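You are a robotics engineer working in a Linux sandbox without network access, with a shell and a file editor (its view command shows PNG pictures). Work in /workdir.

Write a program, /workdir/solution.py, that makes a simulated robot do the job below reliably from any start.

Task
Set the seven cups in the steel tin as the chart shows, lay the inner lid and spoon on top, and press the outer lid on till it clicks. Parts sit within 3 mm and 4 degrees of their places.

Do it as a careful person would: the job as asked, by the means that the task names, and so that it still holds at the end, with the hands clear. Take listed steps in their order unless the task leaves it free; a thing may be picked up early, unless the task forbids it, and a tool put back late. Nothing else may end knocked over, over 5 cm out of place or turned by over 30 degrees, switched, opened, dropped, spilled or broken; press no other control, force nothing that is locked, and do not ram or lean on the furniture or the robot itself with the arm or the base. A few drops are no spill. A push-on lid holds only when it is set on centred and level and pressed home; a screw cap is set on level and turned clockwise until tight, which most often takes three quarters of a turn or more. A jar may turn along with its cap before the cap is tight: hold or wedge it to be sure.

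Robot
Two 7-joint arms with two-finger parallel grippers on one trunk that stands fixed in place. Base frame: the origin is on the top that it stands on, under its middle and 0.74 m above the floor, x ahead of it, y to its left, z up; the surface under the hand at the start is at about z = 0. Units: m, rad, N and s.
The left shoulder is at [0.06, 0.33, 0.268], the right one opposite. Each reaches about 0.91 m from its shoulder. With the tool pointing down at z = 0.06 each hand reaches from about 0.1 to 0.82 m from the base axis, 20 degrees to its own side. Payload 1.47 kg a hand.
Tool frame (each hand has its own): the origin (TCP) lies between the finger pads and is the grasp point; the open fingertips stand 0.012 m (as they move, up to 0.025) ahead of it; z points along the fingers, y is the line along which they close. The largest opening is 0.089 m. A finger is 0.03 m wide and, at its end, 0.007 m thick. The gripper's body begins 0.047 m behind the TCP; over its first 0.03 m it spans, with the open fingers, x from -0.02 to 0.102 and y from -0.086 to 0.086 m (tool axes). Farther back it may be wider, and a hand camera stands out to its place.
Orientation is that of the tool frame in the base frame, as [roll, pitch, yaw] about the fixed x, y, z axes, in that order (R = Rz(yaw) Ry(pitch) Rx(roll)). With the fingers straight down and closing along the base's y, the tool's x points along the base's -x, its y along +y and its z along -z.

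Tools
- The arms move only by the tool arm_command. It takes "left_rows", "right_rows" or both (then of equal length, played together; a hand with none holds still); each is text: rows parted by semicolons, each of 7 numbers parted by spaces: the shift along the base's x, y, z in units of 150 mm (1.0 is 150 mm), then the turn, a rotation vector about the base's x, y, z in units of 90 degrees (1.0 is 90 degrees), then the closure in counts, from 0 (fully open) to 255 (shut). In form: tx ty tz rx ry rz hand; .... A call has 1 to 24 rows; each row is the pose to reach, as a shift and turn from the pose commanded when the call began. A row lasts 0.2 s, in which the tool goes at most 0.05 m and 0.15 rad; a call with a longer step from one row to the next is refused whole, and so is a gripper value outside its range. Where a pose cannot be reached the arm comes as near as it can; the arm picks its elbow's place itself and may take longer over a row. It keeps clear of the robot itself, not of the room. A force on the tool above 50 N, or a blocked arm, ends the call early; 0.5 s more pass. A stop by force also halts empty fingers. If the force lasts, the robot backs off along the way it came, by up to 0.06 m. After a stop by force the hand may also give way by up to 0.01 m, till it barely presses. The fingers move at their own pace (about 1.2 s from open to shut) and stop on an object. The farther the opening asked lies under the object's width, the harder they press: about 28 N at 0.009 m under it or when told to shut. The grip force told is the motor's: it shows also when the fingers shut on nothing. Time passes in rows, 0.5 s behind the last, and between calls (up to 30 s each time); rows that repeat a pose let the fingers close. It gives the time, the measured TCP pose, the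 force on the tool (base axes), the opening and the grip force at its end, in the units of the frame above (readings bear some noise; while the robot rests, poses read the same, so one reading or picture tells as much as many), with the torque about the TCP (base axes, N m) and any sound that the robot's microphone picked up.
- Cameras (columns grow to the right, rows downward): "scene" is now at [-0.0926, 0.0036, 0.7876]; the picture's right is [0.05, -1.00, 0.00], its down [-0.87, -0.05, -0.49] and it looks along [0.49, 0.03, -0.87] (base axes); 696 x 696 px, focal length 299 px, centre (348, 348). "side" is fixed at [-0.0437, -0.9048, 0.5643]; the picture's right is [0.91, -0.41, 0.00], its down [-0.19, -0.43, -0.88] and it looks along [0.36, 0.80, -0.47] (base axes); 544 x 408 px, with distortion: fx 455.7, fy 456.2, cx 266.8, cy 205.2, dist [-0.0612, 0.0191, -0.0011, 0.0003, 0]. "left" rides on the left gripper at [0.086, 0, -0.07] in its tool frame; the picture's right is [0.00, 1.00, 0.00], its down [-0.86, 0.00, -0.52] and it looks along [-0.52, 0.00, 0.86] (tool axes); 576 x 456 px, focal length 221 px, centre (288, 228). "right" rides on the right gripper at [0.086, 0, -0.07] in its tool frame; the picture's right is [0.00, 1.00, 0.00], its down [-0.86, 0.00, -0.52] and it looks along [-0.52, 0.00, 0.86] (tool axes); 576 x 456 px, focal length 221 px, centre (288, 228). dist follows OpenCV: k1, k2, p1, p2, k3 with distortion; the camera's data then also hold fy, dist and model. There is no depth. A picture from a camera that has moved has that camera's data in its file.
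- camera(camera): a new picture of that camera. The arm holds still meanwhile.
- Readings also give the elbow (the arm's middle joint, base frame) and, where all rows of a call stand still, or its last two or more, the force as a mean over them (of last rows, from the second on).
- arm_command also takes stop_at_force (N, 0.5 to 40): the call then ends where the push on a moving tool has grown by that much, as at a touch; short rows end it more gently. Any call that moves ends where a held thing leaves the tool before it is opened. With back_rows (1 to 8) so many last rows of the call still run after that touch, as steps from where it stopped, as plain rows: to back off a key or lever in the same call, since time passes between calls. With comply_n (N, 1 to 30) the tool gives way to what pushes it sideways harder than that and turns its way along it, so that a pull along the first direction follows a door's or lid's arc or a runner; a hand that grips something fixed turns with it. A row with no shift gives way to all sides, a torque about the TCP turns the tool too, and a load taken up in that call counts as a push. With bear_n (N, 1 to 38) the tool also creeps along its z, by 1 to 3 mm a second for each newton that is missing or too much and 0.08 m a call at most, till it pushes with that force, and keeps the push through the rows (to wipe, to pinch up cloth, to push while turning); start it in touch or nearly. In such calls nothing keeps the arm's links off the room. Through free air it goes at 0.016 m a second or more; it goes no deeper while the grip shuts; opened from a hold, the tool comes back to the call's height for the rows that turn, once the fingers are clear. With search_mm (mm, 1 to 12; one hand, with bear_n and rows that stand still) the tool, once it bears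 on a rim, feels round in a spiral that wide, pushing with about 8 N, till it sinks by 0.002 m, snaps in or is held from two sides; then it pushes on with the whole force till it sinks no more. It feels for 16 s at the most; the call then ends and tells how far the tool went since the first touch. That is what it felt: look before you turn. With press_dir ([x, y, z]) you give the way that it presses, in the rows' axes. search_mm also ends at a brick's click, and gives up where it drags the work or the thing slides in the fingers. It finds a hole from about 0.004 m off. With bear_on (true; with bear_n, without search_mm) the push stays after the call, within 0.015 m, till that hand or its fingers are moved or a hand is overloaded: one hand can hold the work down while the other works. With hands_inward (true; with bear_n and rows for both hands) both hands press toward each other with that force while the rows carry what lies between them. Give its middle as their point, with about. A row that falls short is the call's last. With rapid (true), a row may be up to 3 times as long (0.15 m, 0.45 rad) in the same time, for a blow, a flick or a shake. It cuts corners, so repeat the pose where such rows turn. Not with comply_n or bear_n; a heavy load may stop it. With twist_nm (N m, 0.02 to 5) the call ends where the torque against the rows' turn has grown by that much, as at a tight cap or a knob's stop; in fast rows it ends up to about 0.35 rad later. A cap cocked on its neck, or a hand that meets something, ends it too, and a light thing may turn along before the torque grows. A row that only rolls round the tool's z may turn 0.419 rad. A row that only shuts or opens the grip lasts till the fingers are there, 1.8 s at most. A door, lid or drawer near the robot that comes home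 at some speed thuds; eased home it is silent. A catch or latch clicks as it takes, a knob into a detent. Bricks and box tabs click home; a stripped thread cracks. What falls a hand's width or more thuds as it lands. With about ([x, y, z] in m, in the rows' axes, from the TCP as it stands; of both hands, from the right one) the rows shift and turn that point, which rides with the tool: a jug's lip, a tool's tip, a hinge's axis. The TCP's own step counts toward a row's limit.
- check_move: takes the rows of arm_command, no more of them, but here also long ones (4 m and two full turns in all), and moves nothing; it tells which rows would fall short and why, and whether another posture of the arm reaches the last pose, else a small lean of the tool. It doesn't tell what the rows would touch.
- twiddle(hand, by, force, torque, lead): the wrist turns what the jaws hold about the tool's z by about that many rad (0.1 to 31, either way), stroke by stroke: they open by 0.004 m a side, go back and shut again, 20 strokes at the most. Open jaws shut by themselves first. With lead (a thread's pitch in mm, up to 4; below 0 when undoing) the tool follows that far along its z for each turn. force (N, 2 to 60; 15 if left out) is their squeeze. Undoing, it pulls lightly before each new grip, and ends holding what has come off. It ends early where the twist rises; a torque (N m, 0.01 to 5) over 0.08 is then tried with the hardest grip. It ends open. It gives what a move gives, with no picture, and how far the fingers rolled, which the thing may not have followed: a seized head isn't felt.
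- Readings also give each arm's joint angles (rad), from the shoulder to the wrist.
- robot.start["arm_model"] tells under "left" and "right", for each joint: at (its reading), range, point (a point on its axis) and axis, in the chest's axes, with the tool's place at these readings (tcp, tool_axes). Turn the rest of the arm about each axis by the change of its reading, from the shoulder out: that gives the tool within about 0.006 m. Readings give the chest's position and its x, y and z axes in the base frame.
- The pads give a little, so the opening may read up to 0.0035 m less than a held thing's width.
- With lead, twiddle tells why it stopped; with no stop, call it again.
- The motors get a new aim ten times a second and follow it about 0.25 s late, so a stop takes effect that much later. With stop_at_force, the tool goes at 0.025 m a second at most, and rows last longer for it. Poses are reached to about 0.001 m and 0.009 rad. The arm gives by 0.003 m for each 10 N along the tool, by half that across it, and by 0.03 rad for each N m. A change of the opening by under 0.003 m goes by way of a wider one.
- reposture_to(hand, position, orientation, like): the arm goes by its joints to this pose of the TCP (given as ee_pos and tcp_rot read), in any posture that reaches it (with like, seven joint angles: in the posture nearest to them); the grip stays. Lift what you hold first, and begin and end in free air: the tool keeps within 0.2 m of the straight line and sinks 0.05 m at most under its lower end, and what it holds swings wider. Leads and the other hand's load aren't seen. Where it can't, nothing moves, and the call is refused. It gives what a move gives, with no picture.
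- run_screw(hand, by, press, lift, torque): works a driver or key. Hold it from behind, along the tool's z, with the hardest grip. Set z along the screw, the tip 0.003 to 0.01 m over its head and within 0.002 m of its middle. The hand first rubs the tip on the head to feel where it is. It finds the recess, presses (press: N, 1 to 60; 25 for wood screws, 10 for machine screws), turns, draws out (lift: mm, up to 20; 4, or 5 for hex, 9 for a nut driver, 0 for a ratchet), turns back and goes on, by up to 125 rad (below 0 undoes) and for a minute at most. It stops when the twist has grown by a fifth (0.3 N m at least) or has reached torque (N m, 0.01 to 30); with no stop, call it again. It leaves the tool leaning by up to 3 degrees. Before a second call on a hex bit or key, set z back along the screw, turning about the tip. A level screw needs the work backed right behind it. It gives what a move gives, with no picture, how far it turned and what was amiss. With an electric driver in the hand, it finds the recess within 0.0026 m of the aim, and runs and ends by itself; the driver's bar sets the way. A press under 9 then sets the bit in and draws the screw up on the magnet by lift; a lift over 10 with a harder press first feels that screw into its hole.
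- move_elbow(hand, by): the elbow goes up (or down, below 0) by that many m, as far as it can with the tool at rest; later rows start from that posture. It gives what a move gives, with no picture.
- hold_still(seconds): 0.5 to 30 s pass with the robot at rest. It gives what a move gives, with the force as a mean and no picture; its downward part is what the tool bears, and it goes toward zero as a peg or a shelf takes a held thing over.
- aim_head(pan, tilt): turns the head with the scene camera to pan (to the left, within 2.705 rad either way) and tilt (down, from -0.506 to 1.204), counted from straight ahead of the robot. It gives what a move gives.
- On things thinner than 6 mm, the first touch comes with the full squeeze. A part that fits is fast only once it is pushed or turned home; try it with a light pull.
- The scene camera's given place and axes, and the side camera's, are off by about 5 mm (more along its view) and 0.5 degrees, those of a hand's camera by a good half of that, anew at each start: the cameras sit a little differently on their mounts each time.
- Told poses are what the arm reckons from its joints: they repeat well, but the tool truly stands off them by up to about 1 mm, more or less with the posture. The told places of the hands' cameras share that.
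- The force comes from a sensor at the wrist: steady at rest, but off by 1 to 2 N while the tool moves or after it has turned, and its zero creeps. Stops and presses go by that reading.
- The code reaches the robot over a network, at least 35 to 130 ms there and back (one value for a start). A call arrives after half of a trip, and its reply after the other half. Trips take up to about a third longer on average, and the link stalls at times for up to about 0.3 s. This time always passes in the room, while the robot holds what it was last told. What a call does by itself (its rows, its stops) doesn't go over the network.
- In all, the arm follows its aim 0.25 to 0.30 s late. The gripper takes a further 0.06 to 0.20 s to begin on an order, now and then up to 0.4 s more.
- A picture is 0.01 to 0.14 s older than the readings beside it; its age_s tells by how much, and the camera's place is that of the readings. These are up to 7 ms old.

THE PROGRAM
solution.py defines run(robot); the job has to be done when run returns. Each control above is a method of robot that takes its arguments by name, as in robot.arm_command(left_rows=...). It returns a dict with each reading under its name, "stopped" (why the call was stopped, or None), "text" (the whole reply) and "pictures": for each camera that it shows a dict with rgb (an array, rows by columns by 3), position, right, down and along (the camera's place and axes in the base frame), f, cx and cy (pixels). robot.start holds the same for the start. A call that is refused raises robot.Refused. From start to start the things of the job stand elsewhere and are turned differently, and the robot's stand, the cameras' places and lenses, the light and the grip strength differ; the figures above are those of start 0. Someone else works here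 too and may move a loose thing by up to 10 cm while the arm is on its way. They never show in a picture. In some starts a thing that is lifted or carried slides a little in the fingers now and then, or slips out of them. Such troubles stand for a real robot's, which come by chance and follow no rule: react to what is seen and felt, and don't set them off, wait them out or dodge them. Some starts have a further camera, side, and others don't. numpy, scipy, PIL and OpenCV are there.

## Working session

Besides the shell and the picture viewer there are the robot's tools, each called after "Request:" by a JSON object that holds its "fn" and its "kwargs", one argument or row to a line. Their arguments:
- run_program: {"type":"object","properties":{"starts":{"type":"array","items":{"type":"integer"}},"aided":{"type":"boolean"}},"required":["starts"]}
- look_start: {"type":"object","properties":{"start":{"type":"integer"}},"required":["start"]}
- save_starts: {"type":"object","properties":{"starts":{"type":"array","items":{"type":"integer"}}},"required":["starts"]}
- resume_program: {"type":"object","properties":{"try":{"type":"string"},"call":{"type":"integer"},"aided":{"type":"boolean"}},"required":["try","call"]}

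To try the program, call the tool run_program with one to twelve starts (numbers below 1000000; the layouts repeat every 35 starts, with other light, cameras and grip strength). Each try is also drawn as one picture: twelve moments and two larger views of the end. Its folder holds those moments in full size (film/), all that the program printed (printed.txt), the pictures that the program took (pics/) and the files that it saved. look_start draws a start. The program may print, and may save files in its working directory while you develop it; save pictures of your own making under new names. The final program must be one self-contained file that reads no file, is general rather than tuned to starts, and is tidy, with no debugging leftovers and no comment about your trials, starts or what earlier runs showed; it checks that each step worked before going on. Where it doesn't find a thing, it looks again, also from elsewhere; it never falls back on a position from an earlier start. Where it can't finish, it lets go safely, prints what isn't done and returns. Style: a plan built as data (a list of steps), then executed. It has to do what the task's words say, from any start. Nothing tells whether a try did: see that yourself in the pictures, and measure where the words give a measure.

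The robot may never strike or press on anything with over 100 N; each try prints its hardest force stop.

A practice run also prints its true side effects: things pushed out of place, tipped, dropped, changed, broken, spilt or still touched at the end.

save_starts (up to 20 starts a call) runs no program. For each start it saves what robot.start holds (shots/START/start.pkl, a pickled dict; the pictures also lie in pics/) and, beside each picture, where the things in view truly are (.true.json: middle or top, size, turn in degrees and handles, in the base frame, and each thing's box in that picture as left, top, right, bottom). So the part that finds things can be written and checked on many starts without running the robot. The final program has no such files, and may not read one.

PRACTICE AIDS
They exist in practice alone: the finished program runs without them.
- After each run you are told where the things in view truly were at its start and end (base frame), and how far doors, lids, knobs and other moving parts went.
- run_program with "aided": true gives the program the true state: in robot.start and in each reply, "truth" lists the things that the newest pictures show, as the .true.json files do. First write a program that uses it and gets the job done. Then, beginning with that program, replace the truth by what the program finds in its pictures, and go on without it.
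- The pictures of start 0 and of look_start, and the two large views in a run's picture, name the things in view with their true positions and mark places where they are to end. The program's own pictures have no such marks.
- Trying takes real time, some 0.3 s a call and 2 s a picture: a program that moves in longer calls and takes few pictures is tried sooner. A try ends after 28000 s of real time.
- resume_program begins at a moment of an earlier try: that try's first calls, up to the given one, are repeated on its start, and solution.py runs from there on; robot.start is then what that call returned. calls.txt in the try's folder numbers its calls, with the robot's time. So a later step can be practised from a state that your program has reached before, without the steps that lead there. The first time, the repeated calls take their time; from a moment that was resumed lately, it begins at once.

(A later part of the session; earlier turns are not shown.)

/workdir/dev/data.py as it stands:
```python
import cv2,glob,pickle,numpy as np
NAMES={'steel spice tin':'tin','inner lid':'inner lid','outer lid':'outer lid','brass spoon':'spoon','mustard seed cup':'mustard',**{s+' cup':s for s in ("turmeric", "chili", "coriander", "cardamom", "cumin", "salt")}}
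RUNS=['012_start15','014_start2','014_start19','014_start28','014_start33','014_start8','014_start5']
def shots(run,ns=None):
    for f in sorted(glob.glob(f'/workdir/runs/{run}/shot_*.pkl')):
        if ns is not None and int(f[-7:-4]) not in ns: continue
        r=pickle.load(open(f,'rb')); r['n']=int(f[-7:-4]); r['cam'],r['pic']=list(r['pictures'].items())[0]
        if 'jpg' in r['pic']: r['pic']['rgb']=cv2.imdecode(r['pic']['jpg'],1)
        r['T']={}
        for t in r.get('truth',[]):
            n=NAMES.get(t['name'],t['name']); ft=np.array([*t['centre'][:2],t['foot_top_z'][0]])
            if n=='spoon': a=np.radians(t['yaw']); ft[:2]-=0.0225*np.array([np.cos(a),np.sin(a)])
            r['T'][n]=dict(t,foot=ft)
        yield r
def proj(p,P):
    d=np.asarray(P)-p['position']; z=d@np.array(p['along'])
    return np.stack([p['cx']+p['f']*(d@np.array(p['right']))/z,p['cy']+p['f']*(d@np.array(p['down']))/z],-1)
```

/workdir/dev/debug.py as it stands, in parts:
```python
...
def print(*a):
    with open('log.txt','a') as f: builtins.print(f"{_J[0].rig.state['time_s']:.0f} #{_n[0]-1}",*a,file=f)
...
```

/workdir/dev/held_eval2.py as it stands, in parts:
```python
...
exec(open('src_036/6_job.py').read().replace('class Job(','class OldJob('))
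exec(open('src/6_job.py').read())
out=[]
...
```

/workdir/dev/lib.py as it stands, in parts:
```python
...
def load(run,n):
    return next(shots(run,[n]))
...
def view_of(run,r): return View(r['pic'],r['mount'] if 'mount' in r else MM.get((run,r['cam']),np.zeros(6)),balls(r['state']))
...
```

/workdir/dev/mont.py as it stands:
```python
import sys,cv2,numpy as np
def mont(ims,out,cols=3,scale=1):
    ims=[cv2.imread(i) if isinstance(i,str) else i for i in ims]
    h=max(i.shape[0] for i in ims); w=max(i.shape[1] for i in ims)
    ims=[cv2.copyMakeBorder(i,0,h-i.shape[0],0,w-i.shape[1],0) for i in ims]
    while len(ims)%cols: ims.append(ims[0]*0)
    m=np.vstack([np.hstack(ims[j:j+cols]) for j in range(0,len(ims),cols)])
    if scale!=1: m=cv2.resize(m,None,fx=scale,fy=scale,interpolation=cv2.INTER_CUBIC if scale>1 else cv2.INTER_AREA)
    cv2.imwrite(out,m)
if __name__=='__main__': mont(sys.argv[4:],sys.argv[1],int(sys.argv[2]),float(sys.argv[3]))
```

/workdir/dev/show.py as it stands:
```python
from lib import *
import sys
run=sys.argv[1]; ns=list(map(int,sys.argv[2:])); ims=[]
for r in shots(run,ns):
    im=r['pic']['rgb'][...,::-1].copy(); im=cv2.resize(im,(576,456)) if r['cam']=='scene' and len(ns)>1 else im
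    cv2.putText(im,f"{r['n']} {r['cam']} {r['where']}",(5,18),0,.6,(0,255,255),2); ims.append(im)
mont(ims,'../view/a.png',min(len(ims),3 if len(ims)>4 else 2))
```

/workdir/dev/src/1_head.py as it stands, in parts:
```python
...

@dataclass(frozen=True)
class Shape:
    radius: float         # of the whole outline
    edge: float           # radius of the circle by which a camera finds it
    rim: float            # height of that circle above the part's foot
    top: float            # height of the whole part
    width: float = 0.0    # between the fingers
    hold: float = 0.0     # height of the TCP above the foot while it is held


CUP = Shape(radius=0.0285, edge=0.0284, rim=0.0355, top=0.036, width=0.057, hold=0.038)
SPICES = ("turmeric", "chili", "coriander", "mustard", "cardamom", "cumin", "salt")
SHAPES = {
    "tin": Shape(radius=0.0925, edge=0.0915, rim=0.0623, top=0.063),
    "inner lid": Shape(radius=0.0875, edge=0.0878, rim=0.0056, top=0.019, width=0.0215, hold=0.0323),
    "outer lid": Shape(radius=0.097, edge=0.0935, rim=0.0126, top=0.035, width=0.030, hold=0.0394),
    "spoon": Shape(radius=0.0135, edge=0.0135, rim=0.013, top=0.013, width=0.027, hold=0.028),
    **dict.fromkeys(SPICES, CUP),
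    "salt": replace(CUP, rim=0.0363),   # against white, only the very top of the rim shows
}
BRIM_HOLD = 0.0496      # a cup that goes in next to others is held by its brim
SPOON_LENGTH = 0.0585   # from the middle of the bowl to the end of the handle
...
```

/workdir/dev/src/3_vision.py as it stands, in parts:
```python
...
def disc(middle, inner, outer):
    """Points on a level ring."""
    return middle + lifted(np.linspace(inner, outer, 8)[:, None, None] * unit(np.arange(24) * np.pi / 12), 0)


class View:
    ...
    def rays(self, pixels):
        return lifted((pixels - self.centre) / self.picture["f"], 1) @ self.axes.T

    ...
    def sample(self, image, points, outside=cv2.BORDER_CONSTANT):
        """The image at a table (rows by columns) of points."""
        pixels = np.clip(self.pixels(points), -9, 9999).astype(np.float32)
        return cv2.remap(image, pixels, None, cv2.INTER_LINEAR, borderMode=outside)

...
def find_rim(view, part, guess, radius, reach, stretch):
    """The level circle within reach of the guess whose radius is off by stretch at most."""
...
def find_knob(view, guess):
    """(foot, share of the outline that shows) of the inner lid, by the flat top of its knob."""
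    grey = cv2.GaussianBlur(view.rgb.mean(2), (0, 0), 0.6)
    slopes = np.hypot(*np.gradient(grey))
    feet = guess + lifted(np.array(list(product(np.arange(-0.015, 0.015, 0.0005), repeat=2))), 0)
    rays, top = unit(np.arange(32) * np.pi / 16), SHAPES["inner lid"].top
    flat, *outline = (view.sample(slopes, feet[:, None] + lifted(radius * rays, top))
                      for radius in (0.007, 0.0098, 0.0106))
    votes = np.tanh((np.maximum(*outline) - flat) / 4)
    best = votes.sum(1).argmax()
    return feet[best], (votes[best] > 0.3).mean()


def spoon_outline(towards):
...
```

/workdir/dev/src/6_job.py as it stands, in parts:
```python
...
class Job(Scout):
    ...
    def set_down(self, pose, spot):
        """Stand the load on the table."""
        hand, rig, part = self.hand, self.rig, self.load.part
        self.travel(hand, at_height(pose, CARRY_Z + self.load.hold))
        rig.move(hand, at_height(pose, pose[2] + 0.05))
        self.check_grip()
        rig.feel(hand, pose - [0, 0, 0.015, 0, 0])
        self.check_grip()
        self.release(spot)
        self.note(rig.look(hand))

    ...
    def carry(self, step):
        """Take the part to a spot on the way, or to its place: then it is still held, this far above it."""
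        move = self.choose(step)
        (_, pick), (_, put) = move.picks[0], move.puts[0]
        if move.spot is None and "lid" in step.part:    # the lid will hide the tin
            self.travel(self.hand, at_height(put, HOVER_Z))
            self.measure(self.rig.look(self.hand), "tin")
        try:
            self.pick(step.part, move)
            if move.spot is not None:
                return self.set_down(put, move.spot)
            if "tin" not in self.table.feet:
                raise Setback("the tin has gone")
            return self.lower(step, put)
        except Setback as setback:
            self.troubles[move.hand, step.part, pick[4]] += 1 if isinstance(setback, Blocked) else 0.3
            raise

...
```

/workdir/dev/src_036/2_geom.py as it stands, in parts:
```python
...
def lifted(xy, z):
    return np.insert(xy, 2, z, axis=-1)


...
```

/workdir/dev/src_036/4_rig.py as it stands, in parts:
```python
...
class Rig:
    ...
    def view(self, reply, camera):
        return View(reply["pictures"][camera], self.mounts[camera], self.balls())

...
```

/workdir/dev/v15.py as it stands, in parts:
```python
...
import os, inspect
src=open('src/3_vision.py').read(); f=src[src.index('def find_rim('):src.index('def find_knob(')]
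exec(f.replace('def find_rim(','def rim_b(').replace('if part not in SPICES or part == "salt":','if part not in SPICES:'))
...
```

View /workdir/view/a.png

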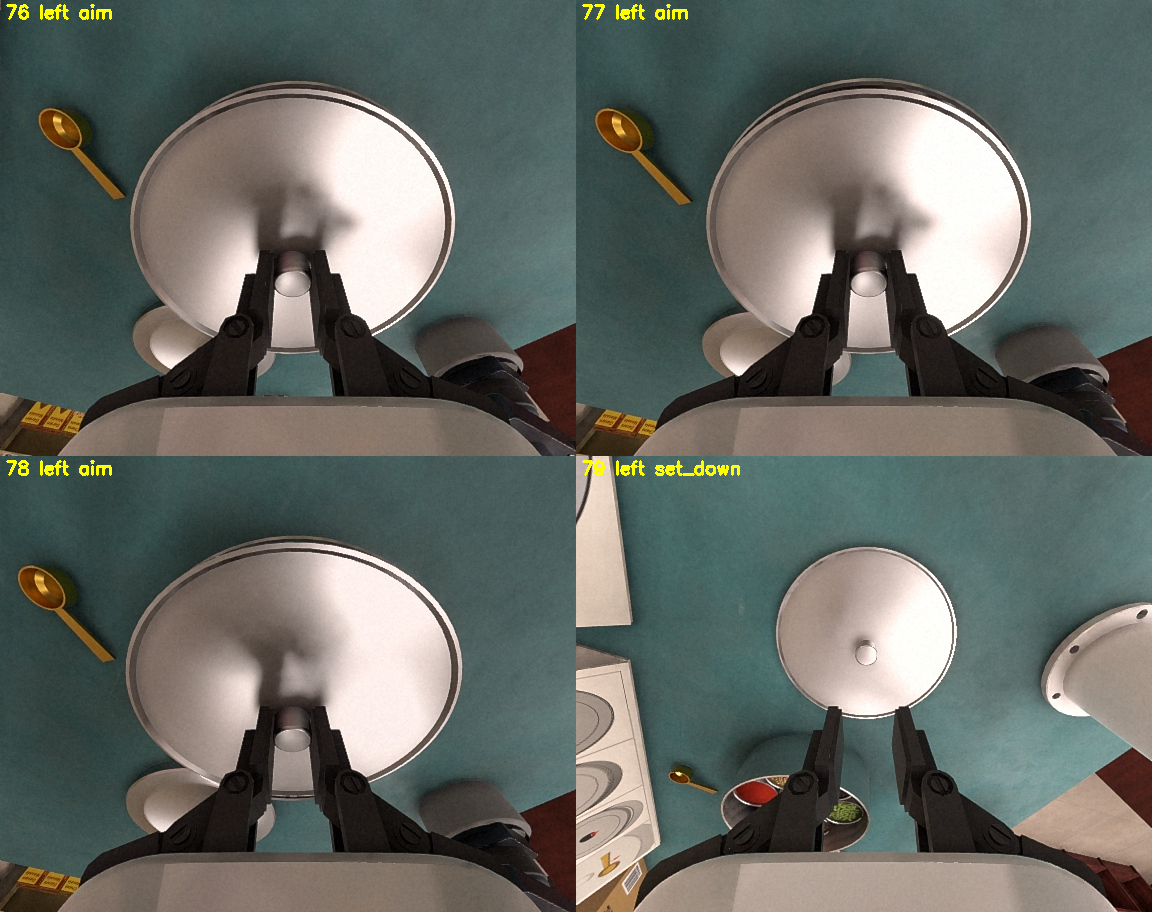

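View /workdir/view/c.png

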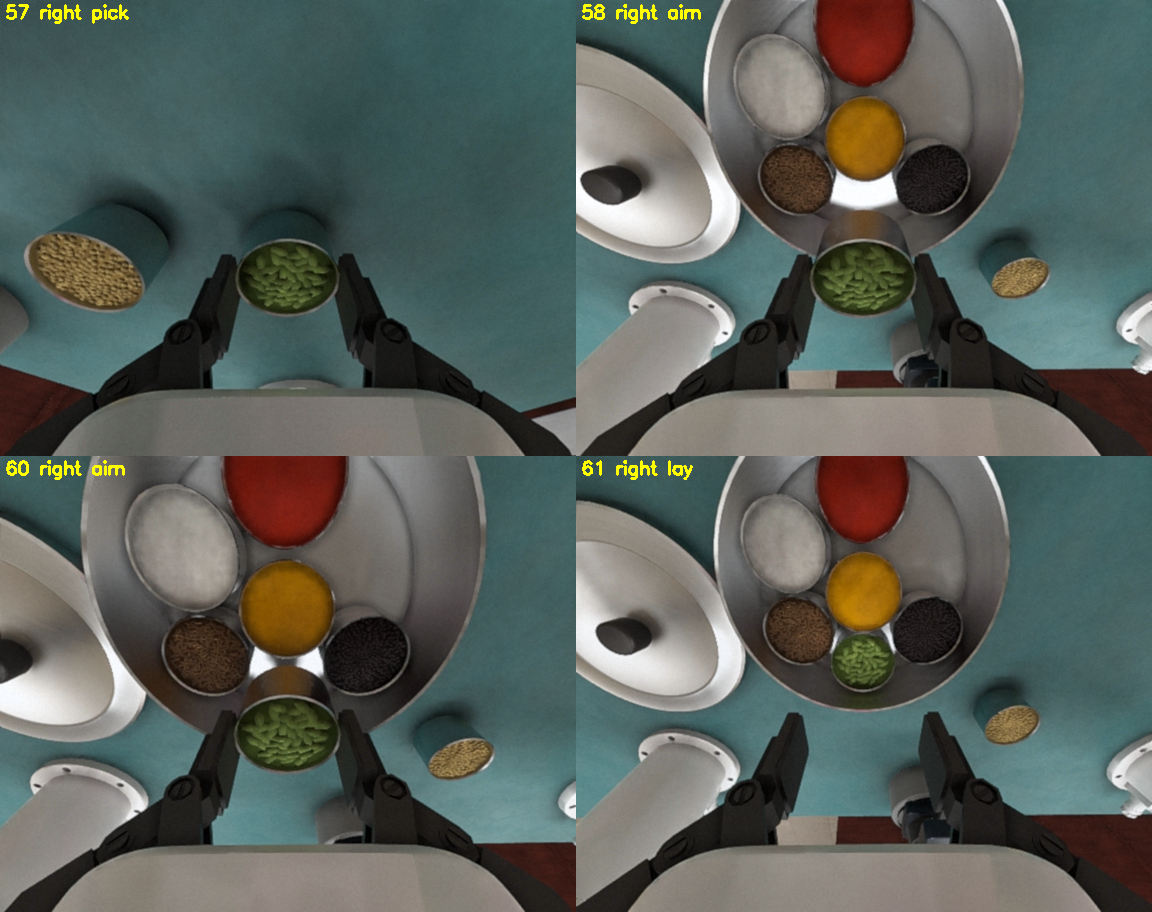

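```bash
cd /workdir/dev; cat lib.py | head -60; cat py; ls; ls ../runs | cut -c1-3 | sort | uniq -c | tail -15; grep -n "inner lid" ../runs/036_start207/log.txt | cut -c1-160
```

```text
import glob
exec(''.join(open(f).read() for f in sorted(glob.glob('/workdir/dev/src/*.py'))))
from data import *
from mont import mont
np.set_printoptions(precision=2, suppress=True, linewidth=190)
def load(run,n):
    return next(shots(run,[n]))
MM=pickle.load(open('/workdir/dev/mounts.pkl','rb'))
def view_of(run,r): return View(r['pic'],r['mount'] if 'mount' in r else MM.get((run,r['cam']),np.zeros(6)),balls(r['state']))
def crop(v,px,c,half,scale,label=''):
    x,y=np.clip(np.round(c).astype(int),half,np.array(v.rgb.shape[1::-1])-half)-half
    im=cv2.resize(v.picture['rgb'][y:y+2*half,x:x+2*half,::-1],None,fx=scale,fy=scale,interpolation=cv2.INTER_CUBIC)
    for p in px: cv2.circle(im,tuple(np.round((p-[x,y]+.5)*scale-.5).astype(int).tolist()),1,(255,0,255),-1)
    cv2.putText(im,label,(5,16),0,.55,(0,255,255),2); return im

def balls(state):
    g=Rig.__new__(Rig); g.state=state; return g.balls()
def overlay(v):
    im=v.picture['rgb'][...,::-1].astype('f4'); im[v.open<.5]=im[v.open<.5]*.6+(0,0,90); im[v.mat>.5]=im[v.mat>.5]*.7+(0,70,0); return im.clip(0,255).astype('u1')
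#!/bin/bash
ulimit -v 3000000; export OPENBLAS_NUM_THREADS=1 OMP_NUM_THREADS=1 MALLOC_ARENA_MAX=2; exec timeout 500 python "$@"
5_job_old.txt
a1.py
a2.py
a3.py
aided.py
aided_solution_backup.py
brief.py
c1.py
c2.py
cal_collect.py
cal_eval.py
col.py
data.py
debug.py
e1.py
e2.py
e3.py
e4.py
e5.py
fin_eval.py
held_eval.py
held_eval2.py
held_sum.py
judge.py
kin0.py
last.sh
leaf.py
leaf2.py
leaf3.py
leaf4.py
lib.py
lid_eval.py
mc.py
mc0.txt
mc1.txt
mk_x5.py
mont.py
mounts.pkl
p31.py
plan_test.py
py
rims.pkl
sa_collect.py
sa_eval.py
shots.py
show.py
slip_eval.py
sp_collect.py
sp_eval.py
sp_eval2.py
sp_yaw.py
src
src_028
src_033
src_036
st_eval.py
st_eval2.py
st_eval3.py
st_plot.py
t.py
t2.py
tab.py
tints.pkl
truth.py
v1.py
v10.py
v11.py
v12.py
v13.py
v14.py
v15.py
v2.py
v3.py
v4.py
v5.py
v6.py
v7.pkl
v7.py
v8.py
v9.py
x3.py
x4.py
x5.py
x_lid.py
x_lid2.py
xlib.py
xlib2.py
      1 025
     12 026
     12 027
     12 028
      1 029
     12 030
      1 031
      1 032
     12 033
      1 034
      1 035
     12 036
      1 037
      1 038
     12 039
5:104 #15 survey ['turmeric', 'chili', 'salt', 'cumin', 'cardamom', 'mustard', 'coriander'] 0.0 {'spoon': 9, 'cardamom': 6, 'cumin': 8, 'mustard': 1, 'inner lid
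146:644 #93 move inner lid left cost 1.1 lean 0.0 
148:652 #95   measure inner lid share 0.95 err [-0.6 -0.7  0. ]
149:656 #96   measure inner lid share 0.92 err [-0.7 -1.   0. ]
150:662 #97   held inner lid share 1.01 change [-0.5  0.3 -0. ]  err (array([-0.2, -1. ,  0. ]), 0)
151:670 #98   held inner lid share 0.96 change [0.2 0.1 0. ]  err (array([-0.8,  0.6,  0. ]), 0)
152:674 #99   held inner lid share 0.97 change [-0.  -0.3 -0. ]  err (array([-0.9,  0.3,  0.8]), 0)
155:683 #100   measure inner lid share 0.56 err None
156:683 #100 inner lid: the inner lid does not show where it should
158:689 #103   measure inner lid share 0.44 err None
160:693 #104   measure inner lid share 0.5 err None
162:716 #105   measure inner lid share 1.0 err [0.8 1.  0. ]
163:716 #105 result inner lid OK [ 0.5 -1. ] true [ 0. -1.]
```

```bash
cd /workdir/dev; cat data.py; cat lid_eval.py; ./py show.py 036_start207 100 103 104 105
```

```text
import cv2,glob,pickle,numpy as np
NAMES={'steel spice tin':'tin','inner lid':'inner lid','outer lid':'outer lid','brass spoon':'spoon','mustard seed cup':'mustard',**{s+' cup':s for s in ("turmeric", "chili", "coriander", "cardamom", "cumin", "salt")}}
RUNS=['012_start15','014_start2','014_start19','014_start28','014_start33','014_start8','014_start5']
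def shots(run,ns=None):
    for f in sorted(glob.glob(f'/workdir/runs/{run}/shot_*.pkl')):
        if ns is not None and int(f[-7:-4]) not in ns: continue
        r=pickle.load(open(f,'rb')); r['n']=int(f[-7:-4]); r['cam'],r['pic']=list(r['pictures'].items())[0]
        if 'jpg' in r['pic']: r['pic']['rgb']=cv2.imdecode(r['pic']['jpg'],1)
        r['T']={}
        for t in r.get('truth',[]):
            n=NAMES.get(t['name'],t['name']); ft=np.array([*t['centre'][:2],t['foot_top_z'][0]])
            if n=='spoon': a=np.radians(t['yaw']); ft[:2]-=0.0225*np.array([np.cos(a),np.sin(a)])
            r['T'][n]=dict(t,foot=ft)
        yield r
def proj(p,P):
    d=np.asarray(P)-p['position']; z=d@np.array(p['along'])
    return np.stack([p['cx']+p['f']*(d@np.array(p['right']))/z,p['cy']+p['f']*(d@np.array(p['down']))/z],-1)
from lib import *
import sys,os
part=sys.argv[1]; shape=SHAPES[part]
def frame(r):
    h=r['cam']; s=r['state']; return np.array(s[h+'_ee_pos']),Rotation.from_euler('xyz',s[h+'_tcp_rot']).as_matrix()
for d in sorted(glob.glob('/workdir/runs/02[678]*'))[int(sys.argv[2]):int(sys.argv[3])]:
    run=os.path.basename(d); g=None
    for f in sorted(glob.glob(d+'/shot_*.pkl')):
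        r0=pickle.load(open(f,'rb'))
        if not r0['load'] or r0['load'][0]!=part or r0['where'] not in('pick','aim'): continue
        r=load(run,int(f[-7:-4])); v=view_of(run,r); p,A=frame(r)
        if part not in r['T']: continue
        T=r['T'][part]['foot']
        if r['where']=='pick':
            p0,A0=p,A; foot0=r['feet'][part]
            rim=find_rim(v,part,foot0+(0,0,shape.rim),shape.edge,.011,.001); g=(rim.middle-(0,0,shape.rim)-p)@A
            print(run,r['n'],'pre',(foot0-p)@A*1000,'grasp',g*1000,'r',round((rim.radius-shape.edge)*1000,2),'true',(T-p)@A*1000); continue
        if g is None: continue
        guess=p+A@g
        rim=find_rim(v,part,guess+(0,0,shape.rim),shape.edge,.011,.1*shape.edge)
        a=(rim.middle-(0,0,shape.rim)-p)@A; na=((v.position-rim.middle)*(1-shape.edge/rim.radius))@A
        R=A0@A.T; v.position=p0+R@(v.position-p); v.axes=R@v.axes
        rim=find_rim(v,part,p0+A0@g+(0,0,shape.rim),shape.edge,.011,.1*shape.edge)
        b=(rim.middle-(0,0,shape.rim)-p0)@A0; nb=((v.position-rim.middle)*(1-shape.edge/rim.radius))@A0
        tilt=(A.T@[0,0,-1]-A0.T@[0,0,-1])[:2]
        print('    ',r['n'],'tilt',tilt*1000,'old',(a-g)*1000,na*1000,'rigid',(b-g)*1000,nb*1000,'true',((T-p)@A-g)*1000)
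```

View /workdir/view/a.png

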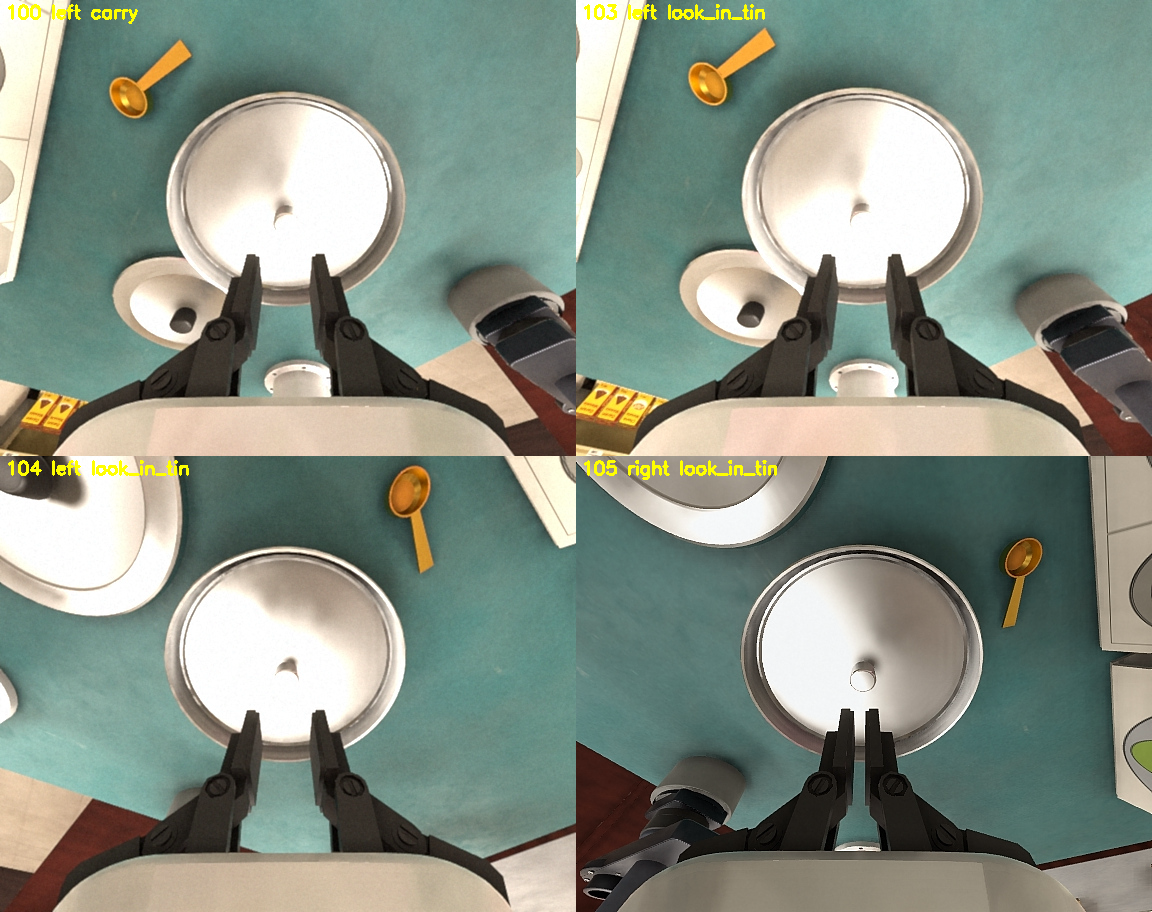

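```bash
cd /workdir/dev; cat > glare_eval.py <<'E'
from lib import *
import os,sys
S=SHAPES['inner lid']; out=[]
for d in sorted(glob.glob('/workdir/runs/03[0369]*')+glob.glob('/workdir/runs/02[678]*')):
    run=os.path.basename(d)
    for f in sorted(glob.glob(d+'/shot_*.pkl'))[55:]:
        r0=pickle.load(open(f,'rb'))
        if r0['load'] or r0['where'] not in('carry','lay','look_in_tin','views_into_tin') or 'inner lid' in r0['packed']: continue
        T=[t for t in r0['truth'] if t['name']=='inner lid']
        if not T or T[0]['centre'][2]<.04: continue
        r=load(run,int(f[-7:-4])); v=view_of(run,r); t=r['T']['inner lid']['foot']
        g=lifted(r['feet']['tin'][:2],.04)
        foot,share=find_knob(v,g)
        grey=v.sample(v.rgb.min(2),disc(g+(0,0,S.top),.002,.016))
        rim=find_rim(v,'inner lid',g+(0,0,S.rim),S.edge,.004,.001)
        out.append((run,r['n'],share,np.linalg.norm((foot-t)[:2])*1000,(grey>240).mean(),rim.share,np.linalg.norm((rim.middle-t)[:2])*1000))
for o in sorted(out,key=lambda o:o[2])[:14]: print(o[0],o[1],np.array(o[2:]))
A=np.array([o[2:] for o in out]); print(len(A)); print(np.percentile(A,[0,10,50,90,100],axis=0))
E
./py glare_eval.py
```

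```text
036_start207 103 [0.44 1.28 0.9  0.42 2.45]
036_start207 100 [0.53 1.03 0.87 0.44 2.26]
036_start207 104 [0.53 1.87 0.88 0.43 3.32]
033_start186 81 [0.91 1.87 0.75 0.28 5.09]
033_start199 73 [0.91 1.86 0.   0.26 4.43]
030_start189 74 [0.94 0.61 0.86 0.76 0.87]
039_start220 88 [0.94 1.4  0.   0.36 2.81]
026_start153 74 [0.97 2.24 0.16 0.33 2.58]
027_start160 75 [0.97 1.85 0.01 0.27 5.44]
030_start186 78 [0.97 0.54 0.59 0.36 3.1 ]
036_start196 72 [0.97 1.51 0.09 0.27 4.13]
026_start146 76 [1.   0.5  0.81 0.29 3.82]
026_start147 77 [1.   0.13 0.26 0.34 2.14]
026_start148 74 [1.   1.9  0.05 0.29 3.57]
83
[[0.44 0.13 0.   0.22 0.87]
 [0.97 0.43 0.   0.28 2.2 ]
 [1.   1.03 0.28 0.37 3.09]
 [1.   1.78 0.78 0.43 5.65]
 [1.   2.24 0.9  0.76 6.46]]
```

```bash
cd /workdir/dev; python3 - <<'E'
import re
p='src/3_vision.py'; s=open(p).read()
s=s.replace('''    best = votes.sum(1).argmax()
    return feet[best], (votes[best] > 0.3).mean()
''','''    best = votes.sum(1).argmax()
    in_glare = view.sample(grey, feet[best] + lifted(0.0102 * rays[None], top))[0] > 235
    return feet[best], ((votes[best] > 0.3) | in_glare).mean()
''').replace('''"""(foot, share of the outline that shows) of the inner lid, by the flat top of its knob."""''','''"""(foot, share of the outline that shows or is lost in glare) of the inner lid, by the top of its knob."""''')
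open(p,'w').write(s)
E
./py glare_eval.py | head -8
cat > glare_neg.py <<'E'
from lib import *
import os,sys
out=[]
for d in sorted(glob.glob('/workdir/runs/03[369]*')):
    run=os.path.basename(d); k=0
    for f in sorted(glob.glob(d+'/shot_*.pkl'))[45:][::-1]:
        r0=pickle.load(open(f,'rb'))
        if r0['load'] or r0['where'] not in('carry','lay','views_into_tin') or 'inner lid' in r0['packed'] or len(r0['packed'])<6 or 'tin' not in r0['feet']: continue
        T=[t for t in r0['truth'] if t['name']=='inner lid']
        if T and T[0]['centre'][2]>.04: continue
        r=load(run,int(f[-7:-4])); v=view_of(run,r)
        out.append((round(find_knob(v,lifted(r['feet']['tin'][:2],.04))[1],2),run,r['n'])); k+=1
        if k>1: break
print(len(out),sorted(out)[-6:])
E
./py glare_neg.py
```

```text
033_start199 73 [0.91 1.86 0.   0.26 4.43]
039_start220 88 [0.94 1.4  0.   0.36 2.81]
027_start160 75 [0.97 1.85 0.01 0.27 5.44]
036_start196 72 [0.97 1.51 0.09 0.27 4.13]
036_start207 103 [0.97 1.28 0.9  0.42 2.45]
026_start146 76 [1.   0.5  0.81 0.29 3.82]
026_start147 77 [1.   0.13 0.26 0.34 2.14]
026_start148 74 [1.   1.9  0.05 0.29 3.57]
69 [(np.float64(0.72), '039_start215', 66), (np.float64(0.75), '039_start214', 71), (np.float64(0.78), '036_start207', 94), (np.float64(0.78), '036_start208', 69), (np.float64(0.78), '036_start211', 75), (np.float64(0.84), '036_start207', 93)]
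```

```bash
cd /workdir/dev; cp -r src src_039; python3 - <<'E'
p='src/1_head.py'; s=open(p).read()
old=s[s.index('@dataclass\nclass Step:'):s.index('@dataclass\nclass Stand:')]
new='''@dataclass
class Step:
    action: str                 # the method of Job that does it
    part: str
    offset: tuple = (0, 0)      # the part's place from the tin's middle: up and left on the chart
    height: float = 0.0         # of its foot in that place
    hold: float = 0.0           # height of the TCP above its foot
    gap: float = 0.004          # how far above that place the first touch may come


@dataclass
class Load:
    """A part in the fingers."""
    part: str
    hold: float                 # height of the TCP above its foot
    grasp: np.ndarray = None    # its foot in the tool frame
    turn: float = 0.0           # from the hand's yaw to the spoon's handle
    lean: float = 0.0           # of the hand, when the part is upright


'''
s=s.replace(old,new); open(p,'w').write(s)
p='src/6_job.py'; s=open(p).read()
s=s.replace('''        """Take the part to a spot on the way, or to its place: then it is still held, this far above it."""
''','''        """Lower the part into its place and, still holding it, give its height above that place.

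        Where no single grip will do, stand it on a spot on the way instead, and give None.
        """
''')
open(p,'w').write(s)
E
cat src/*.py > ../solution.py; cd ..; awk 'length>120' solution.py; wc solution.py
python3 - <<'E'
import ast,collections,re
src=open('/workdir/solution.py').read(); t=ast.parse(src)
uses=collections.Counter()
for n in ast.walk(t):
    if isinstance(n,ast.Name) and isinstance(n.ctx,ast.Load): uses[n.id]+=1
    if isinstance(n,ast.Attribute) and isinstance(n.ctx,ast.Load): uses[n.attr]+=1
for n in ast.walk(t):
    if isinstance(n,(ast.FunctionDef,ast.ClassDef)) and not uses[n.name]: print('unused def',n.name)
    if isinstance(n,ast.alias) and not uses[n.asname or n.name]: print('unused import',n.name)
    if isinstance(n,ast.Attribute) and isinstance(n.ctx,ast.Store) and not uses[n.attr]: print('unused attr',n.attr)
    if isinstance(n,ast.FunctionDef):
        loads={m.id for m in ast.walk(n) if isinstance(m,ast.Name) and isinstance(m.ctx,ast.Load)}
        st={m.id for m in ast.walk(n) if isinstance(m,ast.Name) and isinstance(m.ctx,ast.Store)}|{a.arg for a in n.args.args}
        if st-loads-{'_','self'}: print('unused local',n.name,st-loads-{'_','self'})
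for n in t.body:
    if isinstance(n,ast.Assign):
        for m in ast.walk(n):
            if isinstance(m,ast.Name) and isinstance(m.ctx,ast.Store) and not uses[m.id]: print('unused const',m.id)
print(re.findall(r'truth|open\(|pickle|aided|trial|debug|TODO',src))
E
```

```text
 1479  8560 71521 solution.py
unused def run
unused local set_down {'part'}
unused def lay
unused def tidy
unused def close
[]
```

```bash
cd /workdir/dev; python3 - <<'E'
p='src/6_job.py'; s=open(p).read()
old='''        """Stand the load on the table."""
        hand, rig, part = self.hand, self.rig, self.load.part
'''
assert old in s
s=s.replace(old,'''        """Stand the load on the table."""
        hand, rig = self.hand, self.rig
''')
open(p,'w').write(s)
E
cat src/*.py > ../solution.py; python3 -c "import ast;ast.parse(open('/workdir/solution.py').read())"; md5sum ../solution.py; cat fin_eval.py judge.py
```

```text
ebe0988b5ff39553cde7a66331fa4e18  ../solution.py
import glob,pickle,os,sys,numpy as np
from data import NAMES
unit=lambda a:np.array([np.cos(a),np.sin(a)])
ring=['chili','salt','cumin','cardamom','mustard','coriander']
pats=sys.argv[1:] or ['026','027','028','030','033','036']
A=[]
for d in pats:
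  for run in sorted(glob.glob(f'/workdir/runs/{d}_*')):
    fs=sorted(glob.glob(run+'/shot_*.pkl'))[-30:]; last={}; up=None
    for f in fs:
        r=pickle.load(open(f,'rb')); T={NAMES.get(t['name']):t for t in r.get('truth',[])}; up=r['up']
        if 'tin' not in T: continue
        for n,t in T.items():
            if n and n!='tin': last[n]=(np.array(t['centre'][:2])-T['tin']['centre'][:2],t['yaw'],t['foot_top_z'][0])
    if 'outer lid' not in last or last['outer lid'][2]<.04: continue
    up=np.radians(round(np.degrees(up)/45)*45)
    want={'turmeric':np.zeros(2),'inner lid':np.zeros(2),'outer lid':np.zeros(2),'spoon':-.0485*unit(up),**{n:.0595*unit(up+k*np.pi/3) for k,n in enumerate(ring)}}
    e={n:np.linalg.norm(last[n][0]-w)*1000 for n,w in want.items()}
    y=(last['spoon'][1]-np.degrees(up)+90+180)%360-180
    A.append([*e.values(),abs(y)])
    if max(e.values())>2.3 or abs(y)>2: print(os.path.basename(run),{n:round(float(x),1) for n,x in e.items() if x>2.3},'spoon yaw',y)
A=np.array(A); print(len(A),list(e)); print(np.round(np.sqrt((A**2).mean(0)),2))
import sys,re,glob,numpy as np,os
# reads the 'truly at the end' lines that are pasted or stored with a run
for d in sys.argv[1:]:
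  for run in sorted(glob.glob(f'/workdir/runs/{d}*')):
    print(run, os.listdir(run)[:0], [f for f in os.listdir(run) if not f.startswith('shot')])
    break
```

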